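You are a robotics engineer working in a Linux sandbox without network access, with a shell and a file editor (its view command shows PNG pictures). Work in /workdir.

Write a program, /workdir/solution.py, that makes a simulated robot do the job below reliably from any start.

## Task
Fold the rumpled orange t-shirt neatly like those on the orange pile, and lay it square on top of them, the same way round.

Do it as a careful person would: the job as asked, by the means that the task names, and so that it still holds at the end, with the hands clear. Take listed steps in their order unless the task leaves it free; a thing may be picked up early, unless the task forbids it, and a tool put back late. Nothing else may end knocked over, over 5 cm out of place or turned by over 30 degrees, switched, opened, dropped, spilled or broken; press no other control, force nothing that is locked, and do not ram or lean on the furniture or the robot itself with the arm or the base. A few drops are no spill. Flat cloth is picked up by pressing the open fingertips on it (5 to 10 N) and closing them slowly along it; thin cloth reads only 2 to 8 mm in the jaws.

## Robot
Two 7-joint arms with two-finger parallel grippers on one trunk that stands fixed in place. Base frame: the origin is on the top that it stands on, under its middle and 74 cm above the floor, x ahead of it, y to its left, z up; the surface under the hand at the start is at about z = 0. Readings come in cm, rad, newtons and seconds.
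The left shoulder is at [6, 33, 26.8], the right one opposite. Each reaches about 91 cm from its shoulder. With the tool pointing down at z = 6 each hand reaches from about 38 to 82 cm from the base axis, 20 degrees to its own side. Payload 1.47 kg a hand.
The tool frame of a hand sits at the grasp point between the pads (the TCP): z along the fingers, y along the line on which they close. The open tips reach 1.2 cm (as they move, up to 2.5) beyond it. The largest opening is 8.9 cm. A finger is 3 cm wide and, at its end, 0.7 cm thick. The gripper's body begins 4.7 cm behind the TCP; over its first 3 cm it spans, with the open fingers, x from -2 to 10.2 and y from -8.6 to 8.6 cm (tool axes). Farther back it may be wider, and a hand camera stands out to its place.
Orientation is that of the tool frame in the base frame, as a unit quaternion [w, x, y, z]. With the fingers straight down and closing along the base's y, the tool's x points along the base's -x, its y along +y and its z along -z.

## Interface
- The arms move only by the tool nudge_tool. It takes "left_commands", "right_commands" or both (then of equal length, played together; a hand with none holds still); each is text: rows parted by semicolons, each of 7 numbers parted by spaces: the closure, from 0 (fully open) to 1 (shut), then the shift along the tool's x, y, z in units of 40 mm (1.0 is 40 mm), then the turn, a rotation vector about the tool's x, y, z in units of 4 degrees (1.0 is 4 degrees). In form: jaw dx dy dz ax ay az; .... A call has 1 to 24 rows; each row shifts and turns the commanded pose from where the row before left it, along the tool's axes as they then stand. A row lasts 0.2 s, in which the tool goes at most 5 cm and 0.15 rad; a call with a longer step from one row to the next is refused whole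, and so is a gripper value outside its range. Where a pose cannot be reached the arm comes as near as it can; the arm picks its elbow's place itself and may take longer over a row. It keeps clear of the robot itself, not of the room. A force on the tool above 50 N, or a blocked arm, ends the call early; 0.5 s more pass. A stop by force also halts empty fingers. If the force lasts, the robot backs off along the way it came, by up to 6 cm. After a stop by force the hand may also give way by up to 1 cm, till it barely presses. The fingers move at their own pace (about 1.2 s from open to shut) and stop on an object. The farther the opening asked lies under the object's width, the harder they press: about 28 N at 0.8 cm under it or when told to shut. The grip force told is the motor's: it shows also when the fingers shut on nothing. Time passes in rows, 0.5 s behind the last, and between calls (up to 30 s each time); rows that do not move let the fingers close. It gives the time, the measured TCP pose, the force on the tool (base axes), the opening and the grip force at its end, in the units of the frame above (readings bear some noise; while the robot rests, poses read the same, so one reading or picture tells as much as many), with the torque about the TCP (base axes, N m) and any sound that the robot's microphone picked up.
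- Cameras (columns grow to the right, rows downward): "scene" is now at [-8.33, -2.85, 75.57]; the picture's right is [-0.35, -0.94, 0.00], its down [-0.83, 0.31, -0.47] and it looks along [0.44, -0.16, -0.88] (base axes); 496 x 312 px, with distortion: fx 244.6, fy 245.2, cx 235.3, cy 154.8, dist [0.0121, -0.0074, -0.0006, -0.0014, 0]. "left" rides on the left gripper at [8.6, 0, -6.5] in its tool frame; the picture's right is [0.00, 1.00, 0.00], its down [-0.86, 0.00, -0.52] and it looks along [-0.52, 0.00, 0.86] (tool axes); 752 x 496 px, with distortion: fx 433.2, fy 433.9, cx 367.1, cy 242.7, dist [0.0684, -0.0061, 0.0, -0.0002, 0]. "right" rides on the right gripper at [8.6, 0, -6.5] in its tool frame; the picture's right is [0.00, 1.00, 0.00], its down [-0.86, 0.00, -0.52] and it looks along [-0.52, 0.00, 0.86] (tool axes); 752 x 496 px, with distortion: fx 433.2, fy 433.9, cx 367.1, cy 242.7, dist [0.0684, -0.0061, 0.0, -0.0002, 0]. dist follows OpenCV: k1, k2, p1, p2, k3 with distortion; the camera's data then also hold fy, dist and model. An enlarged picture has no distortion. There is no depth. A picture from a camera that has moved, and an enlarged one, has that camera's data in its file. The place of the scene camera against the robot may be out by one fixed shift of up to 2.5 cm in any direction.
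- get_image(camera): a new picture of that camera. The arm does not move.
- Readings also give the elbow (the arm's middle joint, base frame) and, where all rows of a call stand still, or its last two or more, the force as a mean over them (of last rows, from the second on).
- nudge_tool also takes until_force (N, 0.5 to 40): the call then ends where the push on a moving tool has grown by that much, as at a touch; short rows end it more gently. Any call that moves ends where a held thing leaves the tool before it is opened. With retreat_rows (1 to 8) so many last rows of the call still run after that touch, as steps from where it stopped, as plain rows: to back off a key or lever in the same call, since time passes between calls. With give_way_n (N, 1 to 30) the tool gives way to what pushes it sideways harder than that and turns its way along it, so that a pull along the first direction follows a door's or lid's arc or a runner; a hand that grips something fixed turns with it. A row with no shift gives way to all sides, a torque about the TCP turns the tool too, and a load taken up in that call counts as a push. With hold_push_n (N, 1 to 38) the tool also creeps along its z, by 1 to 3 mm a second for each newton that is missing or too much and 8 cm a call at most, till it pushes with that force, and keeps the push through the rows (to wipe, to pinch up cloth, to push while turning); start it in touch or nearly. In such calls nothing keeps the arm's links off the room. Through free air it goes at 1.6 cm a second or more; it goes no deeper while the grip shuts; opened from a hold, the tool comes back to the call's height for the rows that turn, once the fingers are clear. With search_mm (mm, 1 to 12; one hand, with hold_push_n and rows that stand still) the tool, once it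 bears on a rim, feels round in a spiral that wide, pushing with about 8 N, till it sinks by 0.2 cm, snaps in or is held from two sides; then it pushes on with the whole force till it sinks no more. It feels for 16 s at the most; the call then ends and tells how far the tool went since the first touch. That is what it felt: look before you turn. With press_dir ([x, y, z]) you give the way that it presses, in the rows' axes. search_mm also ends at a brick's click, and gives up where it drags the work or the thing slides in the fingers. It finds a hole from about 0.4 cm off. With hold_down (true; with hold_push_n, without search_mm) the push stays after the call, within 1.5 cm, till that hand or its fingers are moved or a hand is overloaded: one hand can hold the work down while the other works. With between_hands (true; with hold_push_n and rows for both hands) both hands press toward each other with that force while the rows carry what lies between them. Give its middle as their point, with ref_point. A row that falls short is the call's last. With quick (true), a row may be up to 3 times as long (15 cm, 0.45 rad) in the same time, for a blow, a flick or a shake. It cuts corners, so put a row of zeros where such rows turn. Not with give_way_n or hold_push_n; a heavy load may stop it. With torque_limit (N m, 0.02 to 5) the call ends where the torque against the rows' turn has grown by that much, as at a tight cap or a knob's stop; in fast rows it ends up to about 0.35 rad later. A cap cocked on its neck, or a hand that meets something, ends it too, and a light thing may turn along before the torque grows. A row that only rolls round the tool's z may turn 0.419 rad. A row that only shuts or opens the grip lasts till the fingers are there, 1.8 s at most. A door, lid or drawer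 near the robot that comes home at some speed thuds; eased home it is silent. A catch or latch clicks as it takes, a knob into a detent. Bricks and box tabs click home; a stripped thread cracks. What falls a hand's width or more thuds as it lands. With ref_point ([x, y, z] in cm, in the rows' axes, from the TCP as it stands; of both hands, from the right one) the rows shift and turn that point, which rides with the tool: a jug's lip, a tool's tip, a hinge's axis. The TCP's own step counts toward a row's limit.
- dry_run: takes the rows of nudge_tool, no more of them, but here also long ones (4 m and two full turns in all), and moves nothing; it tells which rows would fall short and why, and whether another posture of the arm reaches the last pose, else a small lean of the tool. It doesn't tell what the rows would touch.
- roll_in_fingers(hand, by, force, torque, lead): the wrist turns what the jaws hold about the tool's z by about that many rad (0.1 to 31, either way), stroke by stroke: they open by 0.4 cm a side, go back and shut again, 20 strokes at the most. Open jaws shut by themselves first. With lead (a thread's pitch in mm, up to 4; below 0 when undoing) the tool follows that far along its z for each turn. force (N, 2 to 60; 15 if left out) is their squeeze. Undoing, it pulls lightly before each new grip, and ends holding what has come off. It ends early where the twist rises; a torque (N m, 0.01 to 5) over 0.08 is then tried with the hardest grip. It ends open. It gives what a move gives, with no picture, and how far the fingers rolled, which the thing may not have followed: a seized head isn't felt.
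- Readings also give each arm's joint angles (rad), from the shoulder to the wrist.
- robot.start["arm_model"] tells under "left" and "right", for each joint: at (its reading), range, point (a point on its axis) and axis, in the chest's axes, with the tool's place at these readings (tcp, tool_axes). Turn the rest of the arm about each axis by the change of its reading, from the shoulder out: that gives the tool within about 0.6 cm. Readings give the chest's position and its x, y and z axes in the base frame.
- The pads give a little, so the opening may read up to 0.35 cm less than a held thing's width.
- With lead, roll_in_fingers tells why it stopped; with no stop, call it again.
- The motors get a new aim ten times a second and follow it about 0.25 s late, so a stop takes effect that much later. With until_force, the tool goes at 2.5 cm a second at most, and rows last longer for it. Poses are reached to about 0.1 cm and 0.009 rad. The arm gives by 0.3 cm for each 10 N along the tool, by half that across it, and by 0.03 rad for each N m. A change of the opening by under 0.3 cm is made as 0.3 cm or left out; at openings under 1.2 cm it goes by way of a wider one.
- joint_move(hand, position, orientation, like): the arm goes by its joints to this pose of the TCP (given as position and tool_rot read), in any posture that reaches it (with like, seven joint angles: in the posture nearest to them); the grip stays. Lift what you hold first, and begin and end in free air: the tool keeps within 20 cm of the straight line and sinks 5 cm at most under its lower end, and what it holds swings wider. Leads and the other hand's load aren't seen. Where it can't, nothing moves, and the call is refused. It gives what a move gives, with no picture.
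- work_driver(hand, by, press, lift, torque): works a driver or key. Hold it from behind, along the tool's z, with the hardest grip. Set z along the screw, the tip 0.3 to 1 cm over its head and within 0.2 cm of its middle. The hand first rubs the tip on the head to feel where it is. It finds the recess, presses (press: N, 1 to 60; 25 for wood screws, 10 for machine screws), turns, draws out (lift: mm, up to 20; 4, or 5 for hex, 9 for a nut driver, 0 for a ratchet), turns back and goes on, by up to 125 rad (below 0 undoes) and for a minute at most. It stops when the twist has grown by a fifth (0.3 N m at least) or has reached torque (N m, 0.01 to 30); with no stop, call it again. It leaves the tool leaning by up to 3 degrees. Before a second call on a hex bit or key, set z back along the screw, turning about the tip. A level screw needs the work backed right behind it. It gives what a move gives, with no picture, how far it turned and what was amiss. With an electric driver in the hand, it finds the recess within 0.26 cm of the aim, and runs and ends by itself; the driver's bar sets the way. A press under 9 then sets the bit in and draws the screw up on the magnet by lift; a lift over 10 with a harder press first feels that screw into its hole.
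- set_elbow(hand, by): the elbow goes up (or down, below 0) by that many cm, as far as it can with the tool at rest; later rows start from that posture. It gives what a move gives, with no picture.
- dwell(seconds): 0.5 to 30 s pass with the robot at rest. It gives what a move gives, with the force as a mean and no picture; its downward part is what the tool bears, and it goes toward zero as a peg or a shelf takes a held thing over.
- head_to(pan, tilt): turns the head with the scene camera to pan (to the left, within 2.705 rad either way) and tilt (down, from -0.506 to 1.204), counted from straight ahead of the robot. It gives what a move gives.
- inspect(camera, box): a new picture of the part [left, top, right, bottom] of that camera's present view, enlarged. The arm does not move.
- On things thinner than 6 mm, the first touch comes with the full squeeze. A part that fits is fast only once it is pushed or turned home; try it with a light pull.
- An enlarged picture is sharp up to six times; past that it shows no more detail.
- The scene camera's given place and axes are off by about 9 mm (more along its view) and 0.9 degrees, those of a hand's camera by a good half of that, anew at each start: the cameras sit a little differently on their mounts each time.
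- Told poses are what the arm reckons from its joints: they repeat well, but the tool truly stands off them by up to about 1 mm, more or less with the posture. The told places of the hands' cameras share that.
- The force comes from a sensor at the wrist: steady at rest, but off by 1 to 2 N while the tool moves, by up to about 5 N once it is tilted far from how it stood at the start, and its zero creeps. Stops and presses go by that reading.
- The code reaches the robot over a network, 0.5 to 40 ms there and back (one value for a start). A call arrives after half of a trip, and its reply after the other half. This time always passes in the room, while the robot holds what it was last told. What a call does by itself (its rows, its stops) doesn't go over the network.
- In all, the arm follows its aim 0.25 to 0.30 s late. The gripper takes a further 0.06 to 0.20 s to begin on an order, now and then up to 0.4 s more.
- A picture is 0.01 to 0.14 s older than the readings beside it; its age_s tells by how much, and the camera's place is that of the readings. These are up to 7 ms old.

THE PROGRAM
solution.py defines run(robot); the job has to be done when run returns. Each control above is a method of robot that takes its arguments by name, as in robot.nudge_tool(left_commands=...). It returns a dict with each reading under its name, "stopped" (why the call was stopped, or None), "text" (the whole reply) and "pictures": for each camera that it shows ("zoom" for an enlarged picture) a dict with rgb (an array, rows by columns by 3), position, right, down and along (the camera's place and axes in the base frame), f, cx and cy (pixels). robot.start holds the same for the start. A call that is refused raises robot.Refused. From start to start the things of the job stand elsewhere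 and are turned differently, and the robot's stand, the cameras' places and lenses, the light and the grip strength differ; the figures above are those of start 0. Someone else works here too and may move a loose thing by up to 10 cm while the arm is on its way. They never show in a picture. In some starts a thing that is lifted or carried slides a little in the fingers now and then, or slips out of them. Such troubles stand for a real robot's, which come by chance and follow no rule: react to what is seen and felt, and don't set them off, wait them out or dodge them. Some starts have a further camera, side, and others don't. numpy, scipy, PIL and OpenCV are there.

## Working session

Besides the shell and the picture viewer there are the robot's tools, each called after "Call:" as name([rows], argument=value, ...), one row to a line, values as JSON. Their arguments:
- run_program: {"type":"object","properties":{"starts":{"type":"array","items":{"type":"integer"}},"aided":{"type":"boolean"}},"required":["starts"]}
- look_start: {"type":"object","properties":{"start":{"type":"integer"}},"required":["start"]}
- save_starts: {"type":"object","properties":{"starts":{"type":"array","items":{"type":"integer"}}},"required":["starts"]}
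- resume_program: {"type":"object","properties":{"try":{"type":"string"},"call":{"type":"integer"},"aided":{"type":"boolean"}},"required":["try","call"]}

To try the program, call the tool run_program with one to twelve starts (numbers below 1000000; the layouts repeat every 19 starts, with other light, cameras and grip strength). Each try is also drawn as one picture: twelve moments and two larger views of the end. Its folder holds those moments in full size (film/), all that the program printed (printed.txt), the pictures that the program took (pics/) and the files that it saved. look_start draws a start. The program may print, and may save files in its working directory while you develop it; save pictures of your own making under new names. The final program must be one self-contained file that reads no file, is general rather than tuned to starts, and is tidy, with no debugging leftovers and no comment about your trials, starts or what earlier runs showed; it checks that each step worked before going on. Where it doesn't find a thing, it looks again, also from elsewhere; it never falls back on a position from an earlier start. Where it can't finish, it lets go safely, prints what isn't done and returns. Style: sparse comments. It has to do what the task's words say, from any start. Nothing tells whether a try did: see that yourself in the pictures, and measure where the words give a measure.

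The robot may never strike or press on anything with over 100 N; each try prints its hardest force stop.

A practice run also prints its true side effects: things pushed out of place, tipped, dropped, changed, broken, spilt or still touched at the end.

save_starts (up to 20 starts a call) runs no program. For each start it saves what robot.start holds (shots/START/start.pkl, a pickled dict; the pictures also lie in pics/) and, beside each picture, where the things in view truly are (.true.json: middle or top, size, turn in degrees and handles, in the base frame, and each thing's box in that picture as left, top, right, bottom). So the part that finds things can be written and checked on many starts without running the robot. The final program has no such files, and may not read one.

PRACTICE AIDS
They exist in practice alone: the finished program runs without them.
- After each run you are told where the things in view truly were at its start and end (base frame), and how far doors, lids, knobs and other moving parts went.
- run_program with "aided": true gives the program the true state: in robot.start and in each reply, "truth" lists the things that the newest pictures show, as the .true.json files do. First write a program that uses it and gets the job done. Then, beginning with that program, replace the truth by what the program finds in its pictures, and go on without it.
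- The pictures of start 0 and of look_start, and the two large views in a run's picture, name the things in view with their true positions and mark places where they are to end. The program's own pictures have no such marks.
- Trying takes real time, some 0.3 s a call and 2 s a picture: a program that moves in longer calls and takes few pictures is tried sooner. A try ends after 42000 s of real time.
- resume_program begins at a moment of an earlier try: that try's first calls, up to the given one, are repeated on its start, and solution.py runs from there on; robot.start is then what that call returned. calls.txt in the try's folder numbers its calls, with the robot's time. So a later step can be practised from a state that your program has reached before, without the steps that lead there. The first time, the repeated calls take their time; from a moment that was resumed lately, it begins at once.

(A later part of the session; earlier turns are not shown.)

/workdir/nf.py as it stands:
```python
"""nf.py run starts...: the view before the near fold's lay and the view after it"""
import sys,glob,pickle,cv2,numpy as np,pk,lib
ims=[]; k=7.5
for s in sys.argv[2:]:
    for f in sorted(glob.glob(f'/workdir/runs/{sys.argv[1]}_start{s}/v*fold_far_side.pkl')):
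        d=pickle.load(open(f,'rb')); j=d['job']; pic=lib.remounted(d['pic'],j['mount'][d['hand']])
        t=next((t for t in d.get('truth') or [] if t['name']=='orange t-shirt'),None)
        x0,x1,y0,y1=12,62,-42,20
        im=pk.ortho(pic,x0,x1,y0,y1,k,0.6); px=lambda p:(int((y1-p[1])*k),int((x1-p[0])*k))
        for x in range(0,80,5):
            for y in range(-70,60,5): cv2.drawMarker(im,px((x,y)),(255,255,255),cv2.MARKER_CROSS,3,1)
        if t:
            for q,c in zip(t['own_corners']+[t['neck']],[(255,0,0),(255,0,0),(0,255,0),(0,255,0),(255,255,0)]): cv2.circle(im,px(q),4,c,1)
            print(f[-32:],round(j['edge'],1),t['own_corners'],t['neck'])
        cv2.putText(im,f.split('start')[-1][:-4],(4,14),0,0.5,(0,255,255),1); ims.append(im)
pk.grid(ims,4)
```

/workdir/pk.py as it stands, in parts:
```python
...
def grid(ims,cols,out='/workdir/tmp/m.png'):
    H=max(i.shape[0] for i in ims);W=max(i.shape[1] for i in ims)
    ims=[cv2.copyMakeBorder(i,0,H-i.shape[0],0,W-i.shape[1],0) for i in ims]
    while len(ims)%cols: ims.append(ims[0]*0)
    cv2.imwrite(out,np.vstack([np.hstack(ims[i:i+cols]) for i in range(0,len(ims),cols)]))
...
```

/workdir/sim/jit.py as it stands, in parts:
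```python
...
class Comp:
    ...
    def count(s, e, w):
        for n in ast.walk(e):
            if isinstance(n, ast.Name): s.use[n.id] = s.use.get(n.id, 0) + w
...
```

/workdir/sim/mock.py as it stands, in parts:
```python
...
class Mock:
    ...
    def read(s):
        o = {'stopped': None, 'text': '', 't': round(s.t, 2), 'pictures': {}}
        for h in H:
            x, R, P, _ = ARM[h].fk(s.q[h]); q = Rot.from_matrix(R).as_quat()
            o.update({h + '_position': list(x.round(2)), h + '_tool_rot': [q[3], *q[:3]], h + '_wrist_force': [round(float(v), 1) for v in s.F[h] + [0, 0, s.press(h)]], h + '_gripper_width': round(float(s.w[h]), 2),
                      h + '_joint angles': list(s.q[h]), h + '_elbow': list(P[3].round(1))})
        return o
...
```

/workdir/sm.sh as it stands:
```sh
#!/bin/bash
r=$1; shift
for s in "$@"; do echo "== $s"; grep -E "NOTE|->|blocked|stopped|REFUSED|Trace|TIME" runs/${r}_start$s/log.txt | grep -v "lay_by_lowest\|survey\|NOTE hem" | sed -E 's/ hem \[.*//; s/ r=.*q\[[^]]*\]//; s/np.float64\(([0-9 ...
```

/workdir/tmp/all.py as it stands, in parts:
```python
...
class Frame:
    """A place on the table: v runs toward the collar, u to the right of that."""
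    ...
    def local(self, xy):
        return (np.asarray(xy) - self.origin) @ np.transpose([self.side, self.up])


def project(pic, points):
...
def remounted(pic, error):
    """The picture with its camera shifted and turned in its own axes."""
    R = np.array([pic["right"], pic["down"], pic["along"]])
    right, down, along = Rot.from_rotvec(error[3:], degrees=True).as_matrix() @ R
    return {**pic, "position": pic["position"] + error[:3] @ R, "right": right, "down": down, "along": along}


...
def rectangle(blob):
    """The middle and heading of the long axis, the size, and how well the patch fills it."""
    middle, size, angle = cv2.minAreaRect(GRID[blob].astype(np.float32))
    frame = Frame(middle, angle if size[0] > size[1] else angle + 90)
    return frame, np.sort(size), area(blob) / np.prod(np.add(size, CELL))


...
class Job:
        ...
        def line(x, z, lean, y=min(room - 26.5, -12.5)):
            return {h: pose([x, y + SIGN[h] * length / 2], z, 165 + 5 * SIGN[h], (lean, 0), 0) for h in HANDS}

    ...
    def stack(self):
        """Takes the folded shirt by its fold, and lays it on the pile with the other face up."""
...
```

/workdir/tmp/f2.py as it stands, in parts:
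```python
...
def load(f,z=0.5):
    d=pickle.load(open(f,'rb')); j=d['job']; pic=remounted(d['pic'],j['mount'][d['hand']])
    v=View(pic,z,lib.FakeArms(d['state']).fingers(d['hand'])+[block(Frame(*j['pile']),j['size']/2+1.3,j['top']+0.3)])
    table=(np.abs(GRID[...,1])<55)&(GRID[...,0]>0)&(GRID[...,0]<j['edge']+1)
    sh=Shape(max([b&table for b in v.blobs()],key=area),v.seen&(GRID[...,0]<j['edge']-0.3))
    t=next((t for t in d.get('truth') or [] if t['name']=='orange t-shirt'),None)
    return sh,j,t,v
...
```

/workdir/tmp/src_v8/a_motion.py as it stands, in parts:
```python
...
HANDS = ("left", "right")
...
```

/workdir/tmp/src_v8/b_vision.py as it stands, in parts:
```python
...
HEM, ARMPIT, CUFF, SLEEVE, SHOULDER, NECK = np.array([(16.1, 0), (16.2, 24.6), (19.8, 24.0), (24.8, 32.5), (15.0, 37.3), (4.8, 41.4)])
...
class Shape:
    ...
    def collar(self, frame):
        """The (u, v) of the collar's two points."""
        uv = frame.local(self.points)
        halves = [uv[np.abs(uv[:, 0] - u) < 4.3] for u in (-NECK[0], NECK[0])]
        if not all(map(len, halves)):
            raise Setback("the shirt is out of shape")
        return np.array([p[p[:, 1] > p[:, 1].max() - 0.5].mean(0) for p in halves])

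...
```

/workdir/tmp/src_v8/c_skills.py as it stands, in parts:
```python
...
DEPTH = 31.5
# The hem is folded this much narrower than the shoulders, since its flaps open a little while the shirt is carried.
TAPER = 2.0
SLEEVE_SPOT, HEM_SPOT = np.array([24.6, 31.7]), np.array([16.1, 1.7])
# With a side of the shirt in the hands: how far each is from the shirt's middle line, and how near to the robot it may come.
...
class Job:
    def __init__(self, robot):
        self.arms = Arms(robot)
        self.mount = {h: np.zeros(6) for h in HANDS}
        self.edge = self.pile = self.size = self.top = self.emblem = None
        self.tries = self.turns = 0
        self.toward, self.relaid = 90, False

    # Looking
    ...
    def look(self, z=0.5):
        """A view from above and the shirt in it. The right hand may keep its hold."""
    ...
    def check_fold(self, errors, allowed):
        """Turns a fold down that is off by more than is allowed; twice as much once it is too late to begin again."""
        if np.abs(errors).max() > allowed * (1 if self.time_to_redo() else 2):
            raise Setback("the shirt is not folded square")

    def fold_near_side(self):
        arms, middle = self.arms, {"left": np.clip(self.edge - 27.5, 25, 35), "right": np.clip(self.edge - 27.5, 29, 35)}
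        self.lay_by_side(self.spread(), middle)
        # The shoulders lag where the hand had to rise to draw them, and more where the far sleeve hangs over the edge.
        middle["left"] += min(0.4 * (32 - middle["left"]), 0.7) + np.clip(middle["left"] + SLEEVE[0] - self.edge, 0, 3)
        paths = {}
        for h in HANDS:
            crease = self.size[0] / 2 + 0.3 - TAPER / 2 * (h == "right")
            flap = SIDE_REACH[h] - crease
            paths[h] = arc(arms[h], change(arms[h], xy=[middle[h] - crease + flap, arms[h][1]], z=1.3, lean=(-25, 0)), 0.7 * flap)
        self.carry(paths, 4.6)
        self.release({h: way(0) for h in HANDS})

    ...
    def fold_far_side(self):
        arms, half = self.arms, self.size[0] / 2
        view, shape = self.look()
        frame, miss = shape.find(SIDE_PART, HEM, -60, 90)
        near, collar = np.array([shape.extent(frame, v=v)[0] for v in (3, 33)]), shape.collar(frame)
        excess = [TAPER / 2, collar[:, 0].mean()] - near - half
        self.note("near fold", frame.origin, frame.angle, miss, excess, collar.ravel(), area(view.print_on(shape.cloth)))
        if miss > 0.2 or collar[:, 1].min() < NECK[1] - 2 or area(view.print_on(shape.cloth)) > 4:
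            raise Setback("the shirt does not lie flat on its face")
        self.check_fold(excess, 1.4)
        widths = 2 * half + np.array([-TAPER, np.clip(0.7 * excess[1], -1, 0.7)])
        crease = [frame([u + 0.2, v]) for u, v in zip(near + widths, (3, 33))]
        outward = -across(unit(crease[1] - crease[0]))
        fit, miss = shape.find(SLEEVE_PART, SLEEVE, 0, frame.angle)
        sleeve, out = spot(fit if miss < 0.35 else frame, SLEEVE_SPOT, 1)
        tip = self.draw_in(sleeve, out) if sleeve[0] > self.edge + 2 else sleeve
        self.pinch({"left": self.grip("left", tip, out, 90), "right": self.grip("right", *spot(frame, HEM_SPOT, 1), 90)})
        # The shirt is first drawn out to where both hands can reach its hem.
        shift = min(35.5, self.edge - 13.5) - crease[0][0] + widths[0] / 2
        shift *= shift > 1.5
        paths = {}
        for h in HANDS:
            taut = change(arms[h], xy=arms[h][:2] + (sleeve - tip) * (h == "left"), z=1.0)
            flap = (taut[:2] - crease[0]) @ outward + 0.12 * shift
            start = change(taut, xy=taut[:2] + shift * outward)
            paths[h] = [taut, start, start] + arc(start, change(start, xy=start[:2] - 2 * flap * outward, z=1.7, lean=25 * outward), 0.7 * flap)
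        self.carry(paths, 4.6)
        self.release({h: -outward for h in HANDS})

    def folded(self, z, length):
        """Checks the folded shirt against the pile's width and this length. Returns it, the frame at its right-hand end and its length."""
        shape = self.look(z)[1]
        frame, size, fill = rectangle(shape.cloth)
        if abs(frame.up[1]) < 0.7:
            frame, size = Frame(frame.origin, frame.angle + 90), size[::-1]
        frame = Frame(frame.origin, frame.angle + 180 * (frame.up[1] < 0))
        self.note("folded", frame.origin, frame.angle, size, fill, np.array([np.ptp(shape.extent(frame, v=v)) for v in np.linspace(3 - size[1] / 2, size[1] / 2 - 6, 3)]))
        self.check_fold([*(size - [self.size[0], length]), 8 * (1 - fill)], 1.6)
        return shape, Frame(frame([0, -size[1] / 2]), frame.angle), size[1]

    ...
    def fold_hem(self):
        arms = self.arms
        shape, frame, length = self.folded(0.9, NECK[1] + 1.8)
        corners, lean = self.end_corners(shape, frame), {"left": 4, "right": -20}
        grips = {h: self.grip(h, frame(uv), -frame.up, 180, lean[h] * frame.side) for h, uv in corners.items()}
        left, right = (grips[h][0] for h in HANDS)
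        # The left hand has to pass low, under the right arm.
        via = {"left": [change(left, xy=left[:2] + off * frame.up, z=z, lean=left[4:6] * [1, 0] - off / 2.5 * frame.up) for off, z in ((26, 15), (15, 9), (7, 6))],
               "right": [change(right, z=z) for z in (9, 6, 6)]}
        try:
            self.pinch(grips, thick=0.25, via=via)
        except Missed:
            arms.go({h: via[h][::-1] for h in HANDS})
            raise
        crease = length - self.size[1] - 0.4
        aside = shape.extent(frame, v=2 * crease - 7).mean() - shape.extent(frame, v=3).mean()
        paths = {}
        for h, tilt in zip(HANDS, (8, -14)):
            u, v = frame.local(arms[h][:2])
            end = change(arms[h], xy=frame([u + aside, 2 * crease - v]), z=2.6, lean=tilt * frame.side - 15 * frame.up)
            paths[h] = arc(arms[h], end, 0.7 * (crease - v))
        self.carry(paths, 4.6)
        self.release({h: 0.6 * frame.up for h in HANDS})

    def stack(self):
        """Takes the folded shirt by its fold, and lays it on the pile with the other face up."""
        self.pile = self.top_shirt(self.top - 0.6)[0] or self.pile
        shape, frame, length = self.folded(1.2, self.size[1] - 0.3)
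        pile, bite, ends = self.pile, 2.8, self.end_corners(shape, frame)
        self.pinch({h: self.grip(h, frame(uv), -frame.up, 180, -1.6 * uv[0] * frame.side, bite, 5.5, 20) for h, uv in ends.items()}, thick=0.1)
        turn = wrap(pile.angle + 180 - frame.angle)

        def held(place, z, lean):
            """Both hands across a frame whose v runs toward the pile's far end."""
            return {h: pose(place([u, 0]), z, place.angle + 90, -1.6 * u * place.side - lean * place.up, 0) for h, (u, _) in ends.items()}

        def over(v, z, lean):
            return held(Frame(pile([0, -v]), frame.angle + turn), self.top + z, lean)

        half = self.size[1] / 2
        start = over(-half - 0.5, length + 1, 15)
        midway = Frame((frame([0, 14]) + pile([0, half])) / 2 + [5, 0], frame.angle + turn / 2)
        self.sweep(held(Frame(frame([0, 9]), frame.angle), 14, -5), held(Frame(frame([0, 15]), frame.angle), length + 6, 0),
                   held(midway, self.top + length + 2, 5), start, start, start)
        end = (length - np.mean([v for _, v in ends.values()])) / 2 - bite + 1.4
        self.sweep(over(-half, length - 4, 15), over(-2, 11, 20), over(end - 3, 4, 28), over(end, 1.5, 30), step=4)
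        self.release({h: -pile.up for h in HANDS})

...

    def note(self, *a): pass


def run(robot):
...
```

```bash
cd /workdir && python3 - <<'E'
p='src/c_skills.py'; s=open(p).read()
def rep(a,b):
    global s
    assert s.count(a)==1,(a,s.count(a)); s=s.replace(a,b)
rep('''# The hem is folded this much narrower than the shoulders, since its flaps open a little while the shirt is carried.
TAPER = 2.0
''','''# Hem and shoulders are folded this much narrower than the pile, since the folds open a little while the shirt is carried.
INSET = np.array([1.6, 0.6])
''')
rep('''        self.toward, self.relaid = 90, False
''','''        self.toward, self.relaid, self.lag = 90, False, -0.85
''')
rep('''        middle["left"] += min(0.4 * (32 - middle["left"]), 0.7) + np.clip(middle["left"] + SLEEVE[0] - self.edge, 0, 3)
        paths = {}
        for h in HANDS:
            crease = self.size[0] / 2 + 0.3 - TAPER / 2 * (h == "right")
''','''        middle["left"] += self.lag + max(30 - middle["left"], 0) / 4 + np.clip(middle["left"] + SLEEVE[0] - self.edge, 0, 3)
        paths = {}
        for h, width in zip(("right", "left"), self.size[0] - INSET):
            crease = width / 2 + 0.3
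''')
rep('''        arms, half = self.arms, self.size[0] / 2
        view, shape = self.look()''','''        arms, widths = self.arms, self.size[0] - INSET
        view, shape = self.look()''')
rep('''        excess = [TAPER / 2, collar[:, 0].mean()] - near - half
''','''        excess = [0, collar[1, 0] - NECK[0] - 0.3] - near - widths / 2
''')
rep('''        self.check_fold(excess, 1.4)
        widths = 2 * half + np.array([-TAPER, np.clip(0.7 * excess[1], -1, 0.7)])
''','''        self.turns += 1
        self.lag += 1.4 * np.clip(excess[1], -2, 2)
        self.check_fold(excess, 1.3)
        widths[1] += np.clip(excess[1], -1, 1)
''')
rep("(size - [self.size[0], length])","(size - [self.size[0] - INSET[1], length])")
rep("crease = length - self.size[1] - 0.4","crease = length - self.size[1] - 0.8")
rep("self.folded(1.2, self.size[1] - 0.3)","self.folded(1.2, self.size[1])")
open(p,'w').write(s)
E
cat > mk.sh <<'E'
#!/bin/bash
# mk.sh [dev]
cd /workdir
if [ "$1" = dev ]; then cat src/a_motion.py src/b_vision.py src/c_skills.py src/dev.py > solution.py
else cat src/a_motion.py src/b_vision.py src/c_skills.py | python3 -c "
import sys,re
s=sys.stdin.read().replace('\n    def note(self, *a): pass\n','')
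sys.stdout.write(re.sub(r'(?m)^ *(self|job)\.note\(.*\n','',s))" > solution.py
fi
python3 -m py_compile solution.py && wc -l solution.py
E
./mk.sh && grep -c note solution.py; ./mk.sh dev
cd sim; export SUB=$'self.tries = self.turns = 0=>self.tries = 0\n        self.turns = 7;allowed * (1 if=>allowed * (9 if;if flat and area=>if area'; timeout 100 python3 go.py 4 "flat=((33,-35),0,1)" 2>&1 | cut -c1-160 | head -24
```

```text
1056 solution.py
0
1140 solution.py
  t=17 far side 0.34 0.09 31.0 7
  t=17 print 45.12
t=23 pinch (24,31 w0.34) (15,2 w0.34) x0
t=29 lay_by_side (24,31 w0.34) (15,2 w0.34) x26
t=34 fold_near_side - - x0
  t=36 near fold [ 32.9 -29.3] 87.12 0.09 [-1.2 -0.4] [-5.2 40.1  5.5 40.2] 0.0
t=41 pinch (-24,31 w0.34) (-15,1 w0.34) x0
t=46 fold_far_side - - x0
  t=50 folded [35.  -9.4] 88.4 [19.5 40.1] 0.94 [19.2 19.5 19.7]
t=55 pinch (9,1 spread w0.62) (-10,1 spread w0.65) x0
t=59 fold_hem - - x1848
  t=62 print [ 0.  -0.1] 0.0 0.89
  t=63 folded [35.4 -0.3] 88.88 [22.8 22.4] 0.87 [19.9 21.5 22.7]
t=70 pinch (10,17 spread w1.36) (-10,17 spread w1.18) x7218
   ! t=71.8 ARMS near         0.8 26 25 [32. 22. 41.  3.] [36. 15. 41.  5.]
t=77 stack - - x4903
  t=81 print [-0.  -0.2] 0.0 0.36
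  t=84 print [0. 0.] 0.0 0.46
  t=84 SETBACK the shirt's front does not show on the pile
t=95 pinch (-7,28 spread w0.36) - x5221
t=103 bring_back - - x10993
t=111 pinch - (11,22 spread w0.34) x11110
t=111 take_tip - (11,22 spread w0.34) x11110
```

Call:
run_program(starts=[69,90,39,41,43,44,46,48,49,51,53,55], aided=true)

```text
start 69: the program ran to its end; ended at 346 s after 178 calls; force stops 0; side effects: none; picture: runs/021_start69/film.png
truly, at the start (base frame, cm): orange t-shirt middle [22.1, -15.4, 2.6], its own corners (two of the hem, then the upper outer ends) [[20.2, -15.5, 0.1], [25.7, -19.4, 0.1], [29.1, -21.8, 0.5], [13.0, -11.4, 0.1]], the middle of its top edge [26.8, -25.9, 0.1], 24% lying open; green plug middle [42.1, -58.7, 0.5], turned 0.0 degrees; folded orange t-shirt middle [31.1, 19.7, 5.2], turned 90.0 degrees
truly, at the end (base frame, cm): orange t-shirt middle [32.2, 19.8, 7.5], its own corners (two of the hem, then the upper outer ends) [[25.6, 17.0, 7.3], [27.1, 23.8, 7.1], [25.1, 17.5, 7.9], [25.4, 23.5, 6.8]], the middle of its top edge [19.9, 18.7, 5.9], 29% lying open; folded orange t-shirt middle [31.7, 20.1, 5.2], turned 88.0 degrees; folded orange t-shirt middle [31.0, 20.3, 3.1], turned 92.0 degrees

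start 90: the program ran to its end; ended at 379 s after 199 calls; force stops 0; side effects: none; picture: runs/021_start90/film.png
truly, at the start (base frame, cm): orange t-shirt middle [18.7, -12.9, 2.6], its own corners (two of the hem, then the upper outer ends) [[17.0, -12.3, 0.1], [20.5, -18.0, 0.1], [22.7, -21.5, 0.5], [12.0, -5.7, 0.1]], the middle of its top edge [19.0, -24.4, 0.1], 24% lying open; green plug middle [37.1, -63.7, 0.5], turned 0.0 degrees; blue plug middle [28.6, -65.9, 0.5], turned 0.0 degrees; folded orange t-shirt middle [28.4, 18.4, 5.2], turned 89.0 degrees; folded orange t-shirt middle [27.9, 19.0, 3.1], turned 90.0 degrees
truly, at the end (base frame, cm): orange t-shirt middle [20.3, -16.8, 1.1], its own corners (two of the hem, then the upper outer ends) [[19.4, -33.7, 1.4], [24.3, -24.3, 0.1], [40.3, -10.4, 0.3], [17.6, 0.0, 1.5]], the middle of its top edge [17.6, 0.6, 0.2], 51% lying open; folded orange t-shirt middle [28.4, 18.9, 5.2], turned 87.0 degrees; folded orange t-shirt middle [27.9, 19.0, 3.1], turned 90.0 degrees

start 39: the program ran to its end; ended at 285 s after 150 calls; force stops 0; side effects: none; picture: runs/021_start39/film.png
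truly, at the start (base frame, cm): orange t-shirt middle [28.0, -10.4, 2.6], its own corners (two of the hem, then the upper outer ends) [[26.2, -10.0, 0.1], [30.4, -15.2, 0.1], [33.1, -18.5, 0.5], [20.5, -4.1, 0.1]], the middle of its top edge [29.7, -21.8, 0.1], 24% lying open; green plug middle [47.1, -53.7, 0.5], turned 0.0 degrees; folded orange t-shirt middle [29.9, 30.6, 5.2], turned 118.0 degrees; folded orange t-shirt middle [29.4, 31.5, 3.1], turned 119.0 degrees; folded orange t-shirt middle [29.1, 30.7, 1.0], turned 117.0 degrees
truly, at the end (base frame, cm): orange t-shirt middle [31.3, 31.4, 7.6], its own corners (two of the hem, then the upper outer ends) [[25.2, 25.1, 6.5], [23.4, 31.0, 6.4], [27.5, 24.4, 8.5], [24.7, 34.0, 7.4]], the middle of its top edge [22.6, 23.7, 6.4], 28% lying open; folded orange t-shirt middle [30.0, 30.6, 5.2], turned 118.0 degrees; folded orange t-shirt middle [29.4, 31.5, 3.1], turned 119.0 degrees

start 41: the program ran to its end; ended at 241 s after 179 calls; force stops 0; side effects: none; picture: runs/021_start41/film.png
truly, at the start (base frame, cm): orange t-shirt middle [30.1, -12.2, 2.6], its own corners (two of the hem, then the upper outer ends) [[28.5, -11.2, 0.1], [30.7, -17.5, 0.1], [32.2, -21.5, 0.5], [25.0, -3.7, 0.1]], the middle of its top edge [27.9, -23.5, 0.1], 24% lying open; green plug middle [47.1, -63.7, 0.5], turned 0.0 degrees; folded orange t-shirt middle [26.8, 16.4, 5.2], turned 92.0 degrees; blue plug middle [38.6, -65.9, 0.5], turned 0.0 degrees; folded orange t-shirt middle [25.8, 16.4, 1.0], turned 90.0 degrees
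truly, at the end (base frame, cm): orange t-shirt middle [27.7, 16.6, 7.6], its own corners (two of the hem, then the upper outer ends) [[19.1, 12.8, 6.6], [22.6, 22.2, 6.7], [21.6, 13.9, 8.3], [21.4, 21.5, 6.3]], the middle of its top edge [15.5, 16.5, 6.4], 29% lying open; folded orange t-shirt middle [26.8, 16.5, 5.2], turned 91.0 degrees; folded orange t-shirt middle [26.2, 16.9, 3.1], turned 93.0 degrees

start 43: the program ran to its end; ended at 204 s after 154 calls; force stops 0; side effects: none; picture: runs/021_start43/film.png
truly, at the start (base frame, cm): orange t-shirt middle [33.4, -6.4, 2.6], its own corners (two of the hem, then the upper outer ends) [[31.5, -6.0, 0.1], [35.7, -11.2, 0.1], [38.3, -14.5, 0.5], [25.9, 0.0, 0.1]], the middle of its top edge [34.9, -17.8, 0.1], 24% lying open; folded orange t-shirt middle [29.8, 32.1, 5.2], turned 87.0 degrees; folded orange t-shirt middle [28.9, 32.6, 1.0], turned 86.0 degrees
truly, at the end (base frame, cm): orange t-shirt middle [31.4, 32.1, 7.6], its own corners (two of the hem, then the upper outer ends) [[23.8, 28.4, 7.2], [24.6, 35.9, 7.5], [25.2, 28.7, 8.7], [26.8, 36.6, 7.8]], the middle of its top edge [19.8, 31.1, 6.4], 29% lying open; folded orange t-shirt middle [29.8, 32.1, 5.2], turned 87.0 degrees; folded orange t-shirt middle [29.5, 33.0, 3.1], turned 88.0 degrees

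start 44: the program ran to its end; ended at 206 s after 118 calls; force stops 0; side effects: none; picture: runs/021_start44/film.png
truly, at the start (base frame, cm): orange t-shirt middle [41.5, -6.3, 2.6], its own corners (two of the hem, then the upper outer ends) [[39.8, -5.6, 0.1], [43.0, -11.4, 0.1], [45.1, -15.1, 0.5], [35.1, 1.3, 0.1]], the middle of its top edge [41.2, -17.8, 0.1], 24% lying open; folded orange t-shirt middle [41.6, 32.7, 5.2], turned 88.0 degrees; folded orange t-shirt middle [41.3, 33.5, 3.1], turned 89.0 degrees; folded orange t-shirt middle [40.7, 33.2, 1.0], turned 86.0 degrees; grey plug middle [35.0, -49.9, 0.6], turned 0.0 degrees; blue plug middle [43.6, -50.9, 0.5], turned 0.0 degrees; green plug middle [52.1, -48.7, 0.5], turned 0.0 degrees
truly, at the end (base frame, cm): orange t-shirt middle [43.5, 32.6, 7.7], its own corners (two of the hem, then the upper outer ends) [[36.8, 28.8, 7.7], [35.7, 35.1, 6.9], [38.6, 28.5, 8.9], [39.0, 37.8, 7.4]], the middle of its top edge [32.0, 31.8, 6.4], 28% lying open; folded orange t-shirt middle [41.8, 32.7, 5.2], turned 88.0 degrees; folded orange t-shirt middle [41.5, 33.5, 3.1], turned 89.0 degrees

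start 46: the program ran to its end; ended at 204 s after 111 calls; force stops 0; side effects: none; picture: runs/021_start46/film.png
truly, at the start (base frame, cm): orange t-shirt middle [34.1, -6.3, 2.6], its own corners (two of the hem, then the upper outer ends) [[32.2, -6.5, 0.1], [37.7, -10.3, 0.1], [41.1, -12.7, 0.5], [25.0, -2.3, 0.1]], the middle of its top edge [38.8, -16.8, 0.1], 24% lying open; folded orange t-shirt middle [37.0, 38.8, 5.2], turned 106.0 degrees; folded orange t-shirt middle [36.4, 39.2, 3.1], turned 107.0 degrees; folded orange t-shirt middle [36.0, 38.2, 1.0], turned 104.0 degrees; grey plug middle [35.0, -49.9, 0.6], turned 0.0 degrees; blue plug middle [43.6, -50.9, 0.5], turned 0.0 degrees; green plug middle [52.1, -48.7, 0.5], turned 0.0 degrees
truly, at the end (base frame, cm): orange t-shirt middle [38.4, 38.7, 7.6], its own corners (two of the hem, then the upper outer ends) [[31.9, 32.3, 6.6], [31.8, 40.2, 6.5], [34.6, 32.7, 8.2], [32.1, 41.2, 7.1]], the middle of its top edge [27.0, 34.2, 5.9], 29% lying open; folded orange t-shirt middle [38.0, 38.9, 5.2], turned 107.0 degrees; folded orange t-shirt middle [37.4, 39.4, 3.1], turned 108.0 degrees

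start 48: the program ran to its end; ended at 416 s after 211 calls; force stops 0; side effects: run shirt is still touched; picture: runs/021_start48/film.png
truly, at the start (base frame, cm): orange t-shirt middle [32.9, 2.6, 2.6], its own corners (two of the hem, then the upper outer ends) [[31.3, 3.7, 0.1], [33.2, -2.7, 0.1], [34.5, -6.7, 0.5], [28.3, 11.4, 0.1]], the middle of its top edge [30.1, -8.5, 0.1], 24% lying open; folded orange t-shirt middle [29.3, 31.0, 5.2], turned 111.0 degrees; folded orange t-shirt middle [28.4, 30.8, 1.0], turned 110.0 degrees; green plug middle [52.1, -48.7, 0.5], turned 0.0 degrees
truly, at the end (base frame, cm): orange t-shirt middle [18.4, 27.0, 20.3], its own corners (two of the hem, then the upper outer ends) [[21.2, 25.2, 11.2], [17.6, 30.3, 10.4], [19.9, 24.2, 14.9], [16.6, 31.0, 15.9]], the middle of its top edge [16.5, 26.8, 8.2], 8% lying open; folded orange t-shirt middle [29.4, 31.2, 5.2], turned 110.0 degrees; folded orange t-shirt middle [28.7, 31.9, 3.1], turned 112.0 degrees; folded orange t-shirt middle [28.4, 30.9, 1.0], turned 109.0 degrees

start 49: the program ran to its end; ended at 303 s after 157 calls; force stops 0; side effects: none; picture: runs/021_start49/film.png
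truly, at the start (base frame, cm): orange t-shirt middle [30.6, -7.1, 2.6], its own corners (two of the hem, then the upper outer ends) [[28.7, -6.7, 0.1], [32.9, -11.9, 0.1], [35.5, -15.2, 0.5], [23.0, -0.7, 0.1]], the middle of its top edge [32.1, -18.5, 0.1], 24% lying open; folded orange t-shirt middle [47.4, 26.6, 5.2], turned 89.0 degrees; folded orange t-shirt middle [46.9, 27.2, 3.1], turned 90.0 degrees; green plug middle [52.1, -48.7, 0.5], turned 0.0 degrees; blue plug middle [43.6, -50.9, 0.5], turned 0.0 degrees; grey plug middle [35.0, -49.9, 0.6], turned 0.0 degrees; folded orange t-shirt middle [46.5, 26.8, 1.0], turned 88.0 degrees
truly, at the end (base frame, cm): orange t-shirt middle [48.8, 26.2, 7.6], its own corners (two of the hem, then the upper outer ends) [[40.4, 21.7, 6.5], [42.8, 30.0, 7.4], [44.4, 22.2, 8.3], [43.5, 30.7, 8.1]], the middle of its top edge [37.3, 25.9, 6.4], 29% lying open; folded orange t-shirt middle [47.4, 26.6, 5.2], turned 89.0 degrees; folded orange t-shirt middle [46.9, 27.2, 3.1], turned 90.0 degrees

start 51: the program ran to its end; ended at 257 s after 198 calls; force stops 0; side effects: none; picture: runs/021_start51/film.png
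truly, at the start (base frame, cm): orange t-shirt middle [30.8, 1.0, 2.6], its own corners (two of the hem, then the upper outer ends) [[29.0, 1.5, 0.1], [33.0, -3.9, 0.1], [35.5, -7.2, 0.5], [23.5, 7.7, 0.1]], the middle of its top edge [32.0, -10.4, 0.1], 24% lying open; folded orange t-shirt middle [32.1, 26.1, 5.2], turned 74.0 degrees; folded orange t-shirt middle [32.1, 27.3, 3.1], turned 75.0 degrees; folded orange t-shirt middle [31.4, 26.6, 1.0], turned 72.0 degrees; green plug middle [52.1, -48.7, 0.5], turned 0.0 degrees; blue plug middle [43.6, -50.9, 0.5], turned 0.0 degrees
truly, at the end (base frame, cm): orange t-shirt middle [33.5, 26.1, 7.5], its own corners (two of the hem, then the upper outer ends) [[26.4, 24.2, 7.0], [27.9, 30.0, 6.9], [26.3, 25.0, 7.8], [29.9, 31.6, 7.4]], the middle of its top edge [21.5, 28.7, 6.4], 31% lying open; folded orange t-shirt middle [32.7, 26.0, 5.2], turned 74.0 degrees; folded orange t-shirt middle [32.6, 27.2, 3.1], turned 75.0 degrees

start 53: the program ran to its end; ended at 205 s after 112 calls; force stops 0; side effects: none; picture: runs/021_start53/film.png
truly, at the start (base frame, cm): orange t-shirt middle [34.6, 3.3, 2.6], its own corners (two of the hem, then the upper outer ends) [[32.7, 3.7, 0.1], [36.9, -1.5, 0.1], [39.5, -4.8, 0.5], [27.0, 9.7, 0.1]], the middle of its top edge [36.2, -8.1, 0.1], 24% lying open; folded orange t-shirt middle [35.8, 34.4, 5.2], turned 94.0 degrees; folded orange t-shirt middle [35.2, 34.7, 3.1], turned 95.0 degrees; folded orange t-shirt middle [34.6, 34.2, 1.0], turned 92.0 degrees; grey plug middle [35.0, -49.9, 0.6], turned 0.0 degrees; blue plug middle [43.6, -50.9, 0.5], turned 0.0 degrees; green plug middle [52.1, -48.7, 0.5], turned 0.0 degrees
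truly, at the end (base frame, cm): orange t-shirt middle [38.1, 34.4, 7.7], its own corners (two of the hem, then the upper outer ends) [[31.0, 31.0, 7.9], [31.5, 37.1, 7.3], [34.3, 29.2, 9.0], [32.3, 38.6, 7.9]], the middle of its top edge [26.5, 32.6, 6.4], 27% lying open; folded orange t-shirt middle [36.7, 34.3, 5.2], turned 96.0 degrees; folded orange t-shirt middle [36.0, 34.5, 3.1], turned 97.0 degrees

start 55: the program ran to its end; ended at 247 s after 182 calls; force stops 0; side effects: none; picture: runs/021_start55/film.png
truly, at the start (base frame, cm): orange t-shirt middle [34.3, -9.6, 2.6], its own corners (two of the hem, then the upper outer ends) [[32.6, -8.6, 0.1], [35.0, -14.9, 0.1], [36.5, -18.8, 0.5], [29.0, -1.2, 0.1]], the middle of its top edge [32.3, -20.9, 0.1], 24% lying open; folded orange t-shirt middle [35.1, 16.9, 5.2], turned 109.0 degrees; folded orange t-shirt middle [34.5, 17.5, 3.1], turned 110.0 degrees; blue plug middle [43.6, -60.9, 0.5], turned 0.0 degrees; green plug middle [52.1, -58.7, 0.5], turned 0.0 degrees; grey plug middle [35.0, -59.9, 0.6], turned 0.0 degrees; folded orange t-shirt middle [34.2, 16.6, 1.0], turned 107.0 degrees
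truly, at the end (base frame, cm): orange t-shirt middle [36.4, 17.7, 7.5], its own corners (two of the hem, then the upper outer ends) [[30.0, 11.2, 7.3], [27.2, 20.5, 7.6], [32.5, 12.2, 8.6], [30.4, 17.7, 7.8]], the middle of its top edge [25.9, 13.5, 6.4], 29% lying open; folded orange t-shirt middle [35.5, 17.1, 5.2], turned 109.0 degrees; folded orange t-shirt middle [34.9, 17.7, 3.1], turned 110.0 degrees
```

```bash
cd /workdir && cp -r src tmp/src_v9 && ./sm.sh 021 69 90 39 41 43 44 46 48 49 51 53 55
```

```text
== 69
take_tip@33|lay_out@57|held 0.74 0.92 [43.4 -5.6] 90 False|lay_out@77|held 0.2 0.54 [35.6 -7.2] 90 True|shake_out@92|lay_out@115|held 0.92 0.22 [] 90 False|lay_by_side@132|far side 0.26 0.14 26.61 6|print 53.52|lay_by_side@154|far side 0.19 0.16 32.27 5|print 0.0|lay_by_side@173|far side 0.26 0.14 32.43 5|print 60.88|lay_by_side@194|fold_near_side@200|near fold [ 28.1 -33.2] 93.3 0.12 [ 0.4 -1.5] [-4.7 42.2 3.5 41.9] 0.0|fold_far_side -> FAIL t=202|SETBACK the shirt is not folded square|far side 0.24 0.14 32.52 4|print 0.0|lay_by_side@218|far side 0.21 0.11 32.04 4|print 61.52|lay_by_side@237|fold_near_side@241|near fold [ 27.9 -34. ] 90.79 0.11 [0.3 1.4] [-5.1 42.6 3.7 42.6] 0.0|fold_far_side -> FAIL t=244|SETBACK the shirt is not folded square|far side 0.24 0.12 32.29 3|print 0.0|lay_by_side@258|far side 0.23 0.1 31.66 3|print 57.56|lay_by_side@277|fold_near_side@281|near fold [ 27.9 -33.6] 91.53 0.1 [0.1 0.1] [-6.2 42.3 3.6 42.1] 0.0|fold_far_side@298|folded [ 31.4 -11.9] 97.39 [17.7 42.8] 0.92 [16.7 17.3 17.4]|fold_hem@314|print [ 0.4 -0.1] -3.0 0.92|folded [29.7 -1.9] 94.65 [17.7 23.1] 0.91 [17.5 17.5 17.7]|stack@338|print [-1.7 1.7] 0.0 0.91|on pile [0.9 0.7] (([19.2, 24. ]), 0.89))|check_pile@340|
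== 90
take_tip@32|lay_out@56|held 0.78 0.97 [38.4 -2.4] 90 False|lay_out@75|held 1.0 0.6 [] 90 True|take_tip@92|lay_out@115|held 0.81 0.52 [] 0 False|take_tip@135|fold_near_side -> FAIL t=150|SETBACK a pinch took no cloth|lay_out@173|held 0.68 0.94 [40.4 -0.8] 90 False|lay_out@191|held 0.14 0.58 [38.4 4.2] 90 True|shake_out@206|lay_out@230|held 1.0 0.55 [] 90 False|take_tip@249|lay_out@271|held 0.48 0.52 [] 0 False|take_tip@291|lay_out@315|held 0.11 0.52 [34.2 3.8] 90 False|shake_out@332|lay_out@355|held 0.58 0.23 [] 90 False|lay_by_side@372|fold_near_side -> FAIL t=376|TIME UP|
== 39
take_tip@32|lay_out@56|held 0.18 0.6 [32.8 1.2] 90 False|shake_out@72|lay_out@95|held 0.76 0.19 [] 90 False|lay_by_side@114|far side 0.22 0.44 24.0 6|print 58.88|lay_by_side@132|far side 0.5 0.12 2.21 5|print 0.0|lay_by_side@151|far side 0.24 0.18 32.02 4|print 62.4|lay_by_side@174|fold_near_side@180|near fold [ 30.1 -29.5] 86.18 0.09 [0.5 1.4] [-3. 42.1 4. 43.2] 0.0|fold_far_side -> FAIL t=182|SETBACK the shirt is not folded square|far side 0.22 0.13 32.4 3|print 0.0|lay_by_side@197|far side 0.24 0.05 32.04 3|print 63.8|lay_by_side@219|fold_near_side@224|near fold [ 29.3 -29.9] 85.38 0.1 [0.4 0.1] [-2.7 41.6 3.9 43.1] 0.0|fold_far_side@238|folded [34.8 -9. ] 86.88 [17.6 43.7] 0.91 [16.6 17.1 17.7]|fold_hem@256|print [-0.1 0.1] 0.0 0.93|folded [35.3 1.9] 85.53 [17.7 22. ] 0.91 [17.8 17.8 17.8]|stack@277|print [-1.5 0.1] 3.0 0.9|on pile [0.6 0.7] (([19.4, 23. ]), 0.87))|check_pile@281|
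== 41
take_tip@32|lay_out@55|held 0.17 0.58 [36. 1.] 90 False|shake_out@70|lay_out@94|held 0.89 0.22 [] 90 False|lay_by_side@112|far side 0.27 0.32 26.01 6|print 53.04|lay_by_side@131|far side 0.53 0.06 2.03 5|print 0.0|lay_by_side@150|far side 0.24 0.17 32.35 4|print 62.64|lay_by_side@170|fold_near_side@175|near fold [ 28.8 -39.2] 85.05 0.1 [0.3 1.2] [-5.3 42.8 4. 43.4] 0.0|fold_far_side@196|folded [ 34.3 -18.3] 86.84 [18.7 43.8] 0.89 [16.1 17.9 18.8]|fold_hem@212|print [ 0.1 -0. ] 0.0 0.93|folded [34.9 -8. ] 86.5 [18.6 22.8] 0.91 [18.2 18.5 18.8]|stack@232|print [-0.6 1.6] -9.0 0.92|on pile [0.9 0.8] (([20.2, 23.7]), 0.86))|check_pile@236|
== 43
take_tip@30|lay_out@53|held 0.18 0.57 [32.8 0. ] 90 False|shake_out@70|lay_out@95|held 0.87 0.18 [] 90 False|lay_by_side@115|far side 0.14 0.15 33.1 6|print 60.6|lay_by_side@135|fold_near_side@142|near fold [ 35.3 -28.7] 88.62 0.1 [0.4 0.3] [-5.4 42.5 3.9 43.4] 0.0|fold_far_side@155|folded [34.7 -7.2] 90.0 [17.8 43.6] 0.94 [17.1 18.3 18. ]|fold_hem@173|print [0. 0.] 0.0 0.93|folded [34.6 3.3] 90.0 [18. 22.2] 0.92 [18.5 18.3 17.9]|stack@195|print [-0.6 0.4] 3.0 0.92|on pile [0.9 0.8] (([19.6, 23.2]), 0.89))|check_pile@199|
== 44
take_tip@32|lay_out@56|held 0.53 0.59 [] 90 False|take_tip@77|lay_out@102|held 0.94 0.21 [] 0 False|lay_by_side@119|far side 0.24 0.2 30.81 6|print 58.28|lay_by_side@137|fold_near_side@142|near fold [ 34.1 -29.1] 85.76 0.1 [0.5 1. ] [-6.1 43.1 4. 43.5] 0.0|fold_far_side@157|folded [34.1 -7.6] 85.91 [18.9 43.8] 0.89 [16.7 18. 18.9]|fold_hem@175|print [ 0.1 -0.1] 0.0 0.93|folded [35. 3.] 86.08 [18.9 22.2] 0.89 [18.5 18.5 19. ]|stack@196|print [-0.8 0.4] 1.5 0.91|on pile [0.9 0.7] (([19.4, 23. ]), 0.88))|check_pile@201|
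== 46
take_tip@34|lay_out@57|held 0.23 0.6 [34. 2.2] 90 False|shake_out@75|lay_out@100|held 0.93 0.24 [] 90 False|lay_by_side@118|far side 0.22 0.1 33.42 6|print 59.6|lay_by_side@137|fold_near_side@143|near fold [ 35. -28.4] 89.01 0.09 [ 0.3 -0. ] [-5.7 42.7 3.8 43.2] 0.0|fold_far_side@157|folded [34.2 -7.1] 90.78 [17.7 43.6] 0.93 [17.1 17.5 17.9]|fold_hem@176|print [-0. 0.] 0.0 0.93|folded [33.9 3.4] 90.0 [18.2 22.4] 0.92 [18.3 17.9 18.1]|stack@197|print [-0.8 1.3] 0.0 0.91|on pile [1.2 0.5] (([19.4, 23.5]), 0.88))|check_pile@200|
== 48
take_tip@35|lay_out@58|held 0.2 0.59 [32.2 0.4] 90 False|shake_out@73|lay_out@96|held 0.67 0.95 [] 90 False|take_tip@114|lay_out@137|held 0.65 0.48 [] 0 False|take_tip@154|lay_out@177|held 0.93 0.53 [31.8 -1.8] 90 False|lay_out@198|held 0.54 0.53 [36.6 1.2] 90 True|take_tip@218|lay_out@242|held 0.62 0.93 [43.4 0. ] 0 False|lay_out@264|held 0.14 0.57 [42.8 3.8] 0 True|shake_out@281|lay_out@305|held 0.89 0.21 [] 0 False|lay_by_side@323|far side 0.16 0.2 31.1 6|print 0.0|lay_by_side@341|far side 0.26 0.09 32.17 6|print 61.52|lay_by_side@359|fold_near_side@364|near fold [ 35.2 -28.4] 88.31 0.14 [0.2 0.9] [-6.3 42.8 4. 43.5] 0.0|fold_far_side@384|folded [34.7 -6.9] 90.0 [18.6 43.8] 0.93 [16.7 18.5 19.1]|fold_hem@398|print [ 0.1 -0.2] 0.0 0.93|folded [34.7 3.6] 89.19 [18.8 22.5] 0.91 [18.9 18.9 18.9]|stack -> FAIL t=416|TIME UP|
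== 49
take_tip@36|lay_out@59|held 0.19 0.59 [] 90 False|shake_out@77|lay_out@102|held 0.87 0.08 [] 90 False|lay_by_side@122|far side 0.15 0.31 25.83 6|print 57.2|lay_by_side@143|far side 0.14 0.13 31.37 5|print 0.0|lay_by_side@162|far side 0.26 0.14 32.82 5|print 63.28|lay_by_side@182|fold_near_side@187|near fold [ 35.1 -27. ] 95.27 0.11 [ 0.5 -2.4] [-2.4 42.1 4.1 42.6] 0.0|fold_far_side -> FAIL t=191|SETBACK the shirt is not folded square|far side 0.15 0.15 32.19 4|print 0.0|lay_by_side@206|far side 0.19 0.11 32.19 4|print 62.28|lay_by_side@225|fold_near_side@231|near fold [ 34.3 -28.6] 91.93 0.15 [0.3 0.7] [-5.1 43.5 5.2 43.4] 0.0|fold_far_side@248|folded [32.5 -6.8] 91.85 [18.7 43.7] 0.9 [16.7 18.1 18.7]|fold_hem@268|print [-0.1 -0.1] 1.5 0.92|folded [32.2 3.9] 91.36 [18.5 21.9] 0.89 [18.5 18.7 18.7]|stack@293|print [-0.2 0.8] 0.0 0.92|on pile [0.9 0.4] (([19.8, 23.2]), 0.88))|check_pile@298|
== 51
take_tip@34|lay_out@58|held 0.77 0.91 [34.8 1. ] 90 False|lay_out@76|held 0.15 0.59 [37.4 -0.8] 90 True|shake_out@93|lay_out@114|held 0.89 0.18 [] 90 False|lay_by_side@131|far side 0.19 0.6 28.13 6|print 60.4|lay_by_side@149|far side 0.25 0.12 32.64 5|print 0.0|lay_by_side@168|far side 0.23 0.21 33.2 5|print 63.88|lay_by_side@190|fold_near_side@195|near fold [ 33.6 -30.3] 85.49 0.09 [-0.1 0.7] [-5.8 42.5 4. 43.3] 0.0|fold_far_side@209|folded [34. -9.] 88.4 [18.6 44. ] 0.91 [16.7 18.3 18.7]|fold_hem@223|print [-0.1 0. ] 0.0 0.93|folded [34.4 1.5] 87.99 [18.6 22.6] 0.92 [18.5 18.7 18.7]|stack@248|print [0.6 1.6] 1.5 0.93|on pile [1.3 0.6] (([20.5, 23.8]), 0.87))|check_pile@253|
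== 53
take_tip@31|lay_out@54|held 0.19 0.6 [37. -2.4] 90 False|shake_out@72|lay_out@93|held 0.91 0.17 [] 90 False|lay_by_side@110|far side 0.16 0.13 33.1 6|print 59.6|lay_by_side@128|fold_near_side@134|near fold [ 34.1 -29.2] 87.55 0.1 [0.3 0.3] [-6. 43.1 4.2 43.4] 0.0|fold_far_side@148|folded [34.1 -7.7] 88.29 [18.4 43.9] 0.92 [17.1 17.9 18.4]|fold_hem@166|print [ 0. -0.1] 0.0 0.93|folded [34.4 3. ] 86.99 [18.5 21.9] 0.92 [18.8 18.5 18.4]|stack@189|print [-0.6 -0.2] 1.5 0.91|on pile [0.6 1. ] (([19.1, 23. ]), 0.88))|check_pile@200|
== 55
take_tip@31|lay_out@54|held 0.25 0.55 [32.6 -0.6] 90 False|shake_out@71|lay_out@95|held 0.93 0.2 [] 90 False|lay_by_side@114|far side 0.22 0.34 24.24 6|print 58.36|lay_by_side@134|far side 0.51 0.24 2.07 5|print 0.0|lay_by_side@152|far side 0.11 0.05 31.11 4|print 57.08|lay_by_side@169|fold_near_side@174|near fold [ 34. -40.4] 87.38 0.09 [0.1 0.6] [-5.8 42.9 4.5 43.2] 0.0|fold_far_side@188|folded [ 34.3 -18.9] 87.72 [18.8 43.6] 0.91 [17.2 18.1 18.9]|fold_hem@208|print [-0. -0.] 0.0 0.93|folded [34.7 -8.2] 86.82 [18.9 22.3] 0.9 [18.3 18.6 19. ]|stack@234|print [0.2 0.6] 0.0 0.92|on pile [1. 0.7] (([20.5, 22.9]), 0.86))|check_pile@242|
```

```bash
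cd /workdir && cat > ep.py <<'E'
"""ep.py run starts...: the end picture of the pile, turned upright, with the true rectangle of the pile's top shirt"""
import sys,glob,pickle,cv2,numpy as np,pk,lib
ims=[]; k=11
for s in sys.argv[2:]:
    fs=[f for f in sorted(glob.glob(f'/workdir/runs/{sys.argv[1]}_start{s}/v*_end.pkl')) if pickle.load(open(f,'rb'))['hand']=='left']
    if not fs: continue
    d=pickle.load(open(fs[0],'rb')); j=d['job']; pic=lib.remounted(d['pic'],j['mount']['left'])
    T=d['truth']; t=next(t for t in T if t['name']=='orange t-shirt'); P=[p for p in T if p['name'].startswith('folded') and p['centre'][2]>5]
    F=lib.Frame(P[0]['centre'][:2],P[0]['yaw']+90) if P else lib.Frame(*j['pile'])
    uv=np.stack(np.meshgrid(np.arange(-16,16,1/k),np.arange(16,-16,-1/k)),-1); xy=F(uv.reshape(-1,2)).reshape(uv.shape)
    im=cv2.remap(pic['rgb'][:,:,::-1],lib.project(pic,np.dstack([xy,np.full(xy.shape[:2],7.6)])).astype(np.float32),None,cv2.INTER_CUBIC).copy()
    px=lambda q:(int((q[0]+16)*k),int((16-q[1])*k))
    cv2.rectangle(im,px((-9.45,11.45)),px((9.45,-11.45)),(255,0,255),1); cv2.line(im,px((0,13)),px((0,15)),(255,0,255),1)
    C=F.local(np.array(t['corners'])[:,:2]); n=F.local(t['neck'][:2])
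    for q in C: cv2.circle(im,px(q),3,(0,255,0),1)
    cv2.circle(im,px(n),3,(255,255,0),1); cv2.putText(im,s,(4,14),0,0.5,(0,255,255),1); ims.append(im)
    print(s,'corners',C.round(1).tolist(),'neck',n.round(1),'centre',F.local(t['centre'][:2]).round(1),'top',t['top_z'],'' if P else '(own pile frame)')
pk.grid(ims,5)
E
python3 ep.py 021 69 39 41 43 44 46 49 51 53 55
```

```text
69 corners [[-8.5, -11.0], [8.1, -10.6], [8.0, 10.8], [-9.8, 11.4]] neck [-1.8 11.7] centre [-0.3 -0.5] top 9.3 
39 corners [[-7.8, -11.5], [8.0, -11.0], [8.9, 8.9], [-10.3, 8.7]] neck [-2.6  9.8] centre [ 0.1 -1.5] top 9.4 
41 corners [[8.2, -11.7], [10.2, 7.5], [-9.6, 10.8], [-8.6, -9.9]] neck [ 0.2 11.3] centre [ 0.1 -0.9] top 9.6 
43 corners [[-7.9, -11.6], [9.1, -10.8], [8.3, 9.3], [-10.4, 8.9]] neck [-1.5  9.9] centre [ 0.1 -1.6] top 9.3 
44 corners [[-7.7, -11.3], [9.2, -11.3], [8.8, 9.5], [-10.3, 8.4]] neck [-1.2  9.8] centre [-0.  -1.7] top 10.2 
46 corners [[-8.4, -9.8], [8.6, -10.5], [8.3, 11.1], [-10.3, 10.8]] neck [-1.3 11.9] centre [-0.3 -0.3] top 9.7 
49 corners [[-8.3, -11.2], [8.9, -10.8], [9.0, 9.7], [-10.6, 8.8]] neck [-0.9 10.1] centre [-0.4 -1.4] top 9.5 
51 corners [[9.0, -10.4], [10.2, 10.5], [-9.4, 10.4], [-7.7, -11.3]] neck [-0.5 11.5] centre [ 0.3 -0.7] top 9.5 
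53 corners [[-8.8, -10.3], [8.3, -11.1], [9.1, 9.2], [-9.6, 9.4]] neck [-0.6 10.3] centre [-0.  -1.4] top 9.9 
55 corners [[-8.5, -10.9], [8.5, -10.9], [10.3, 8.7], [-9.9, 9.2]] neck [-0.3 10.2] centre [ 0.3 -1. ] top 9.3 
```

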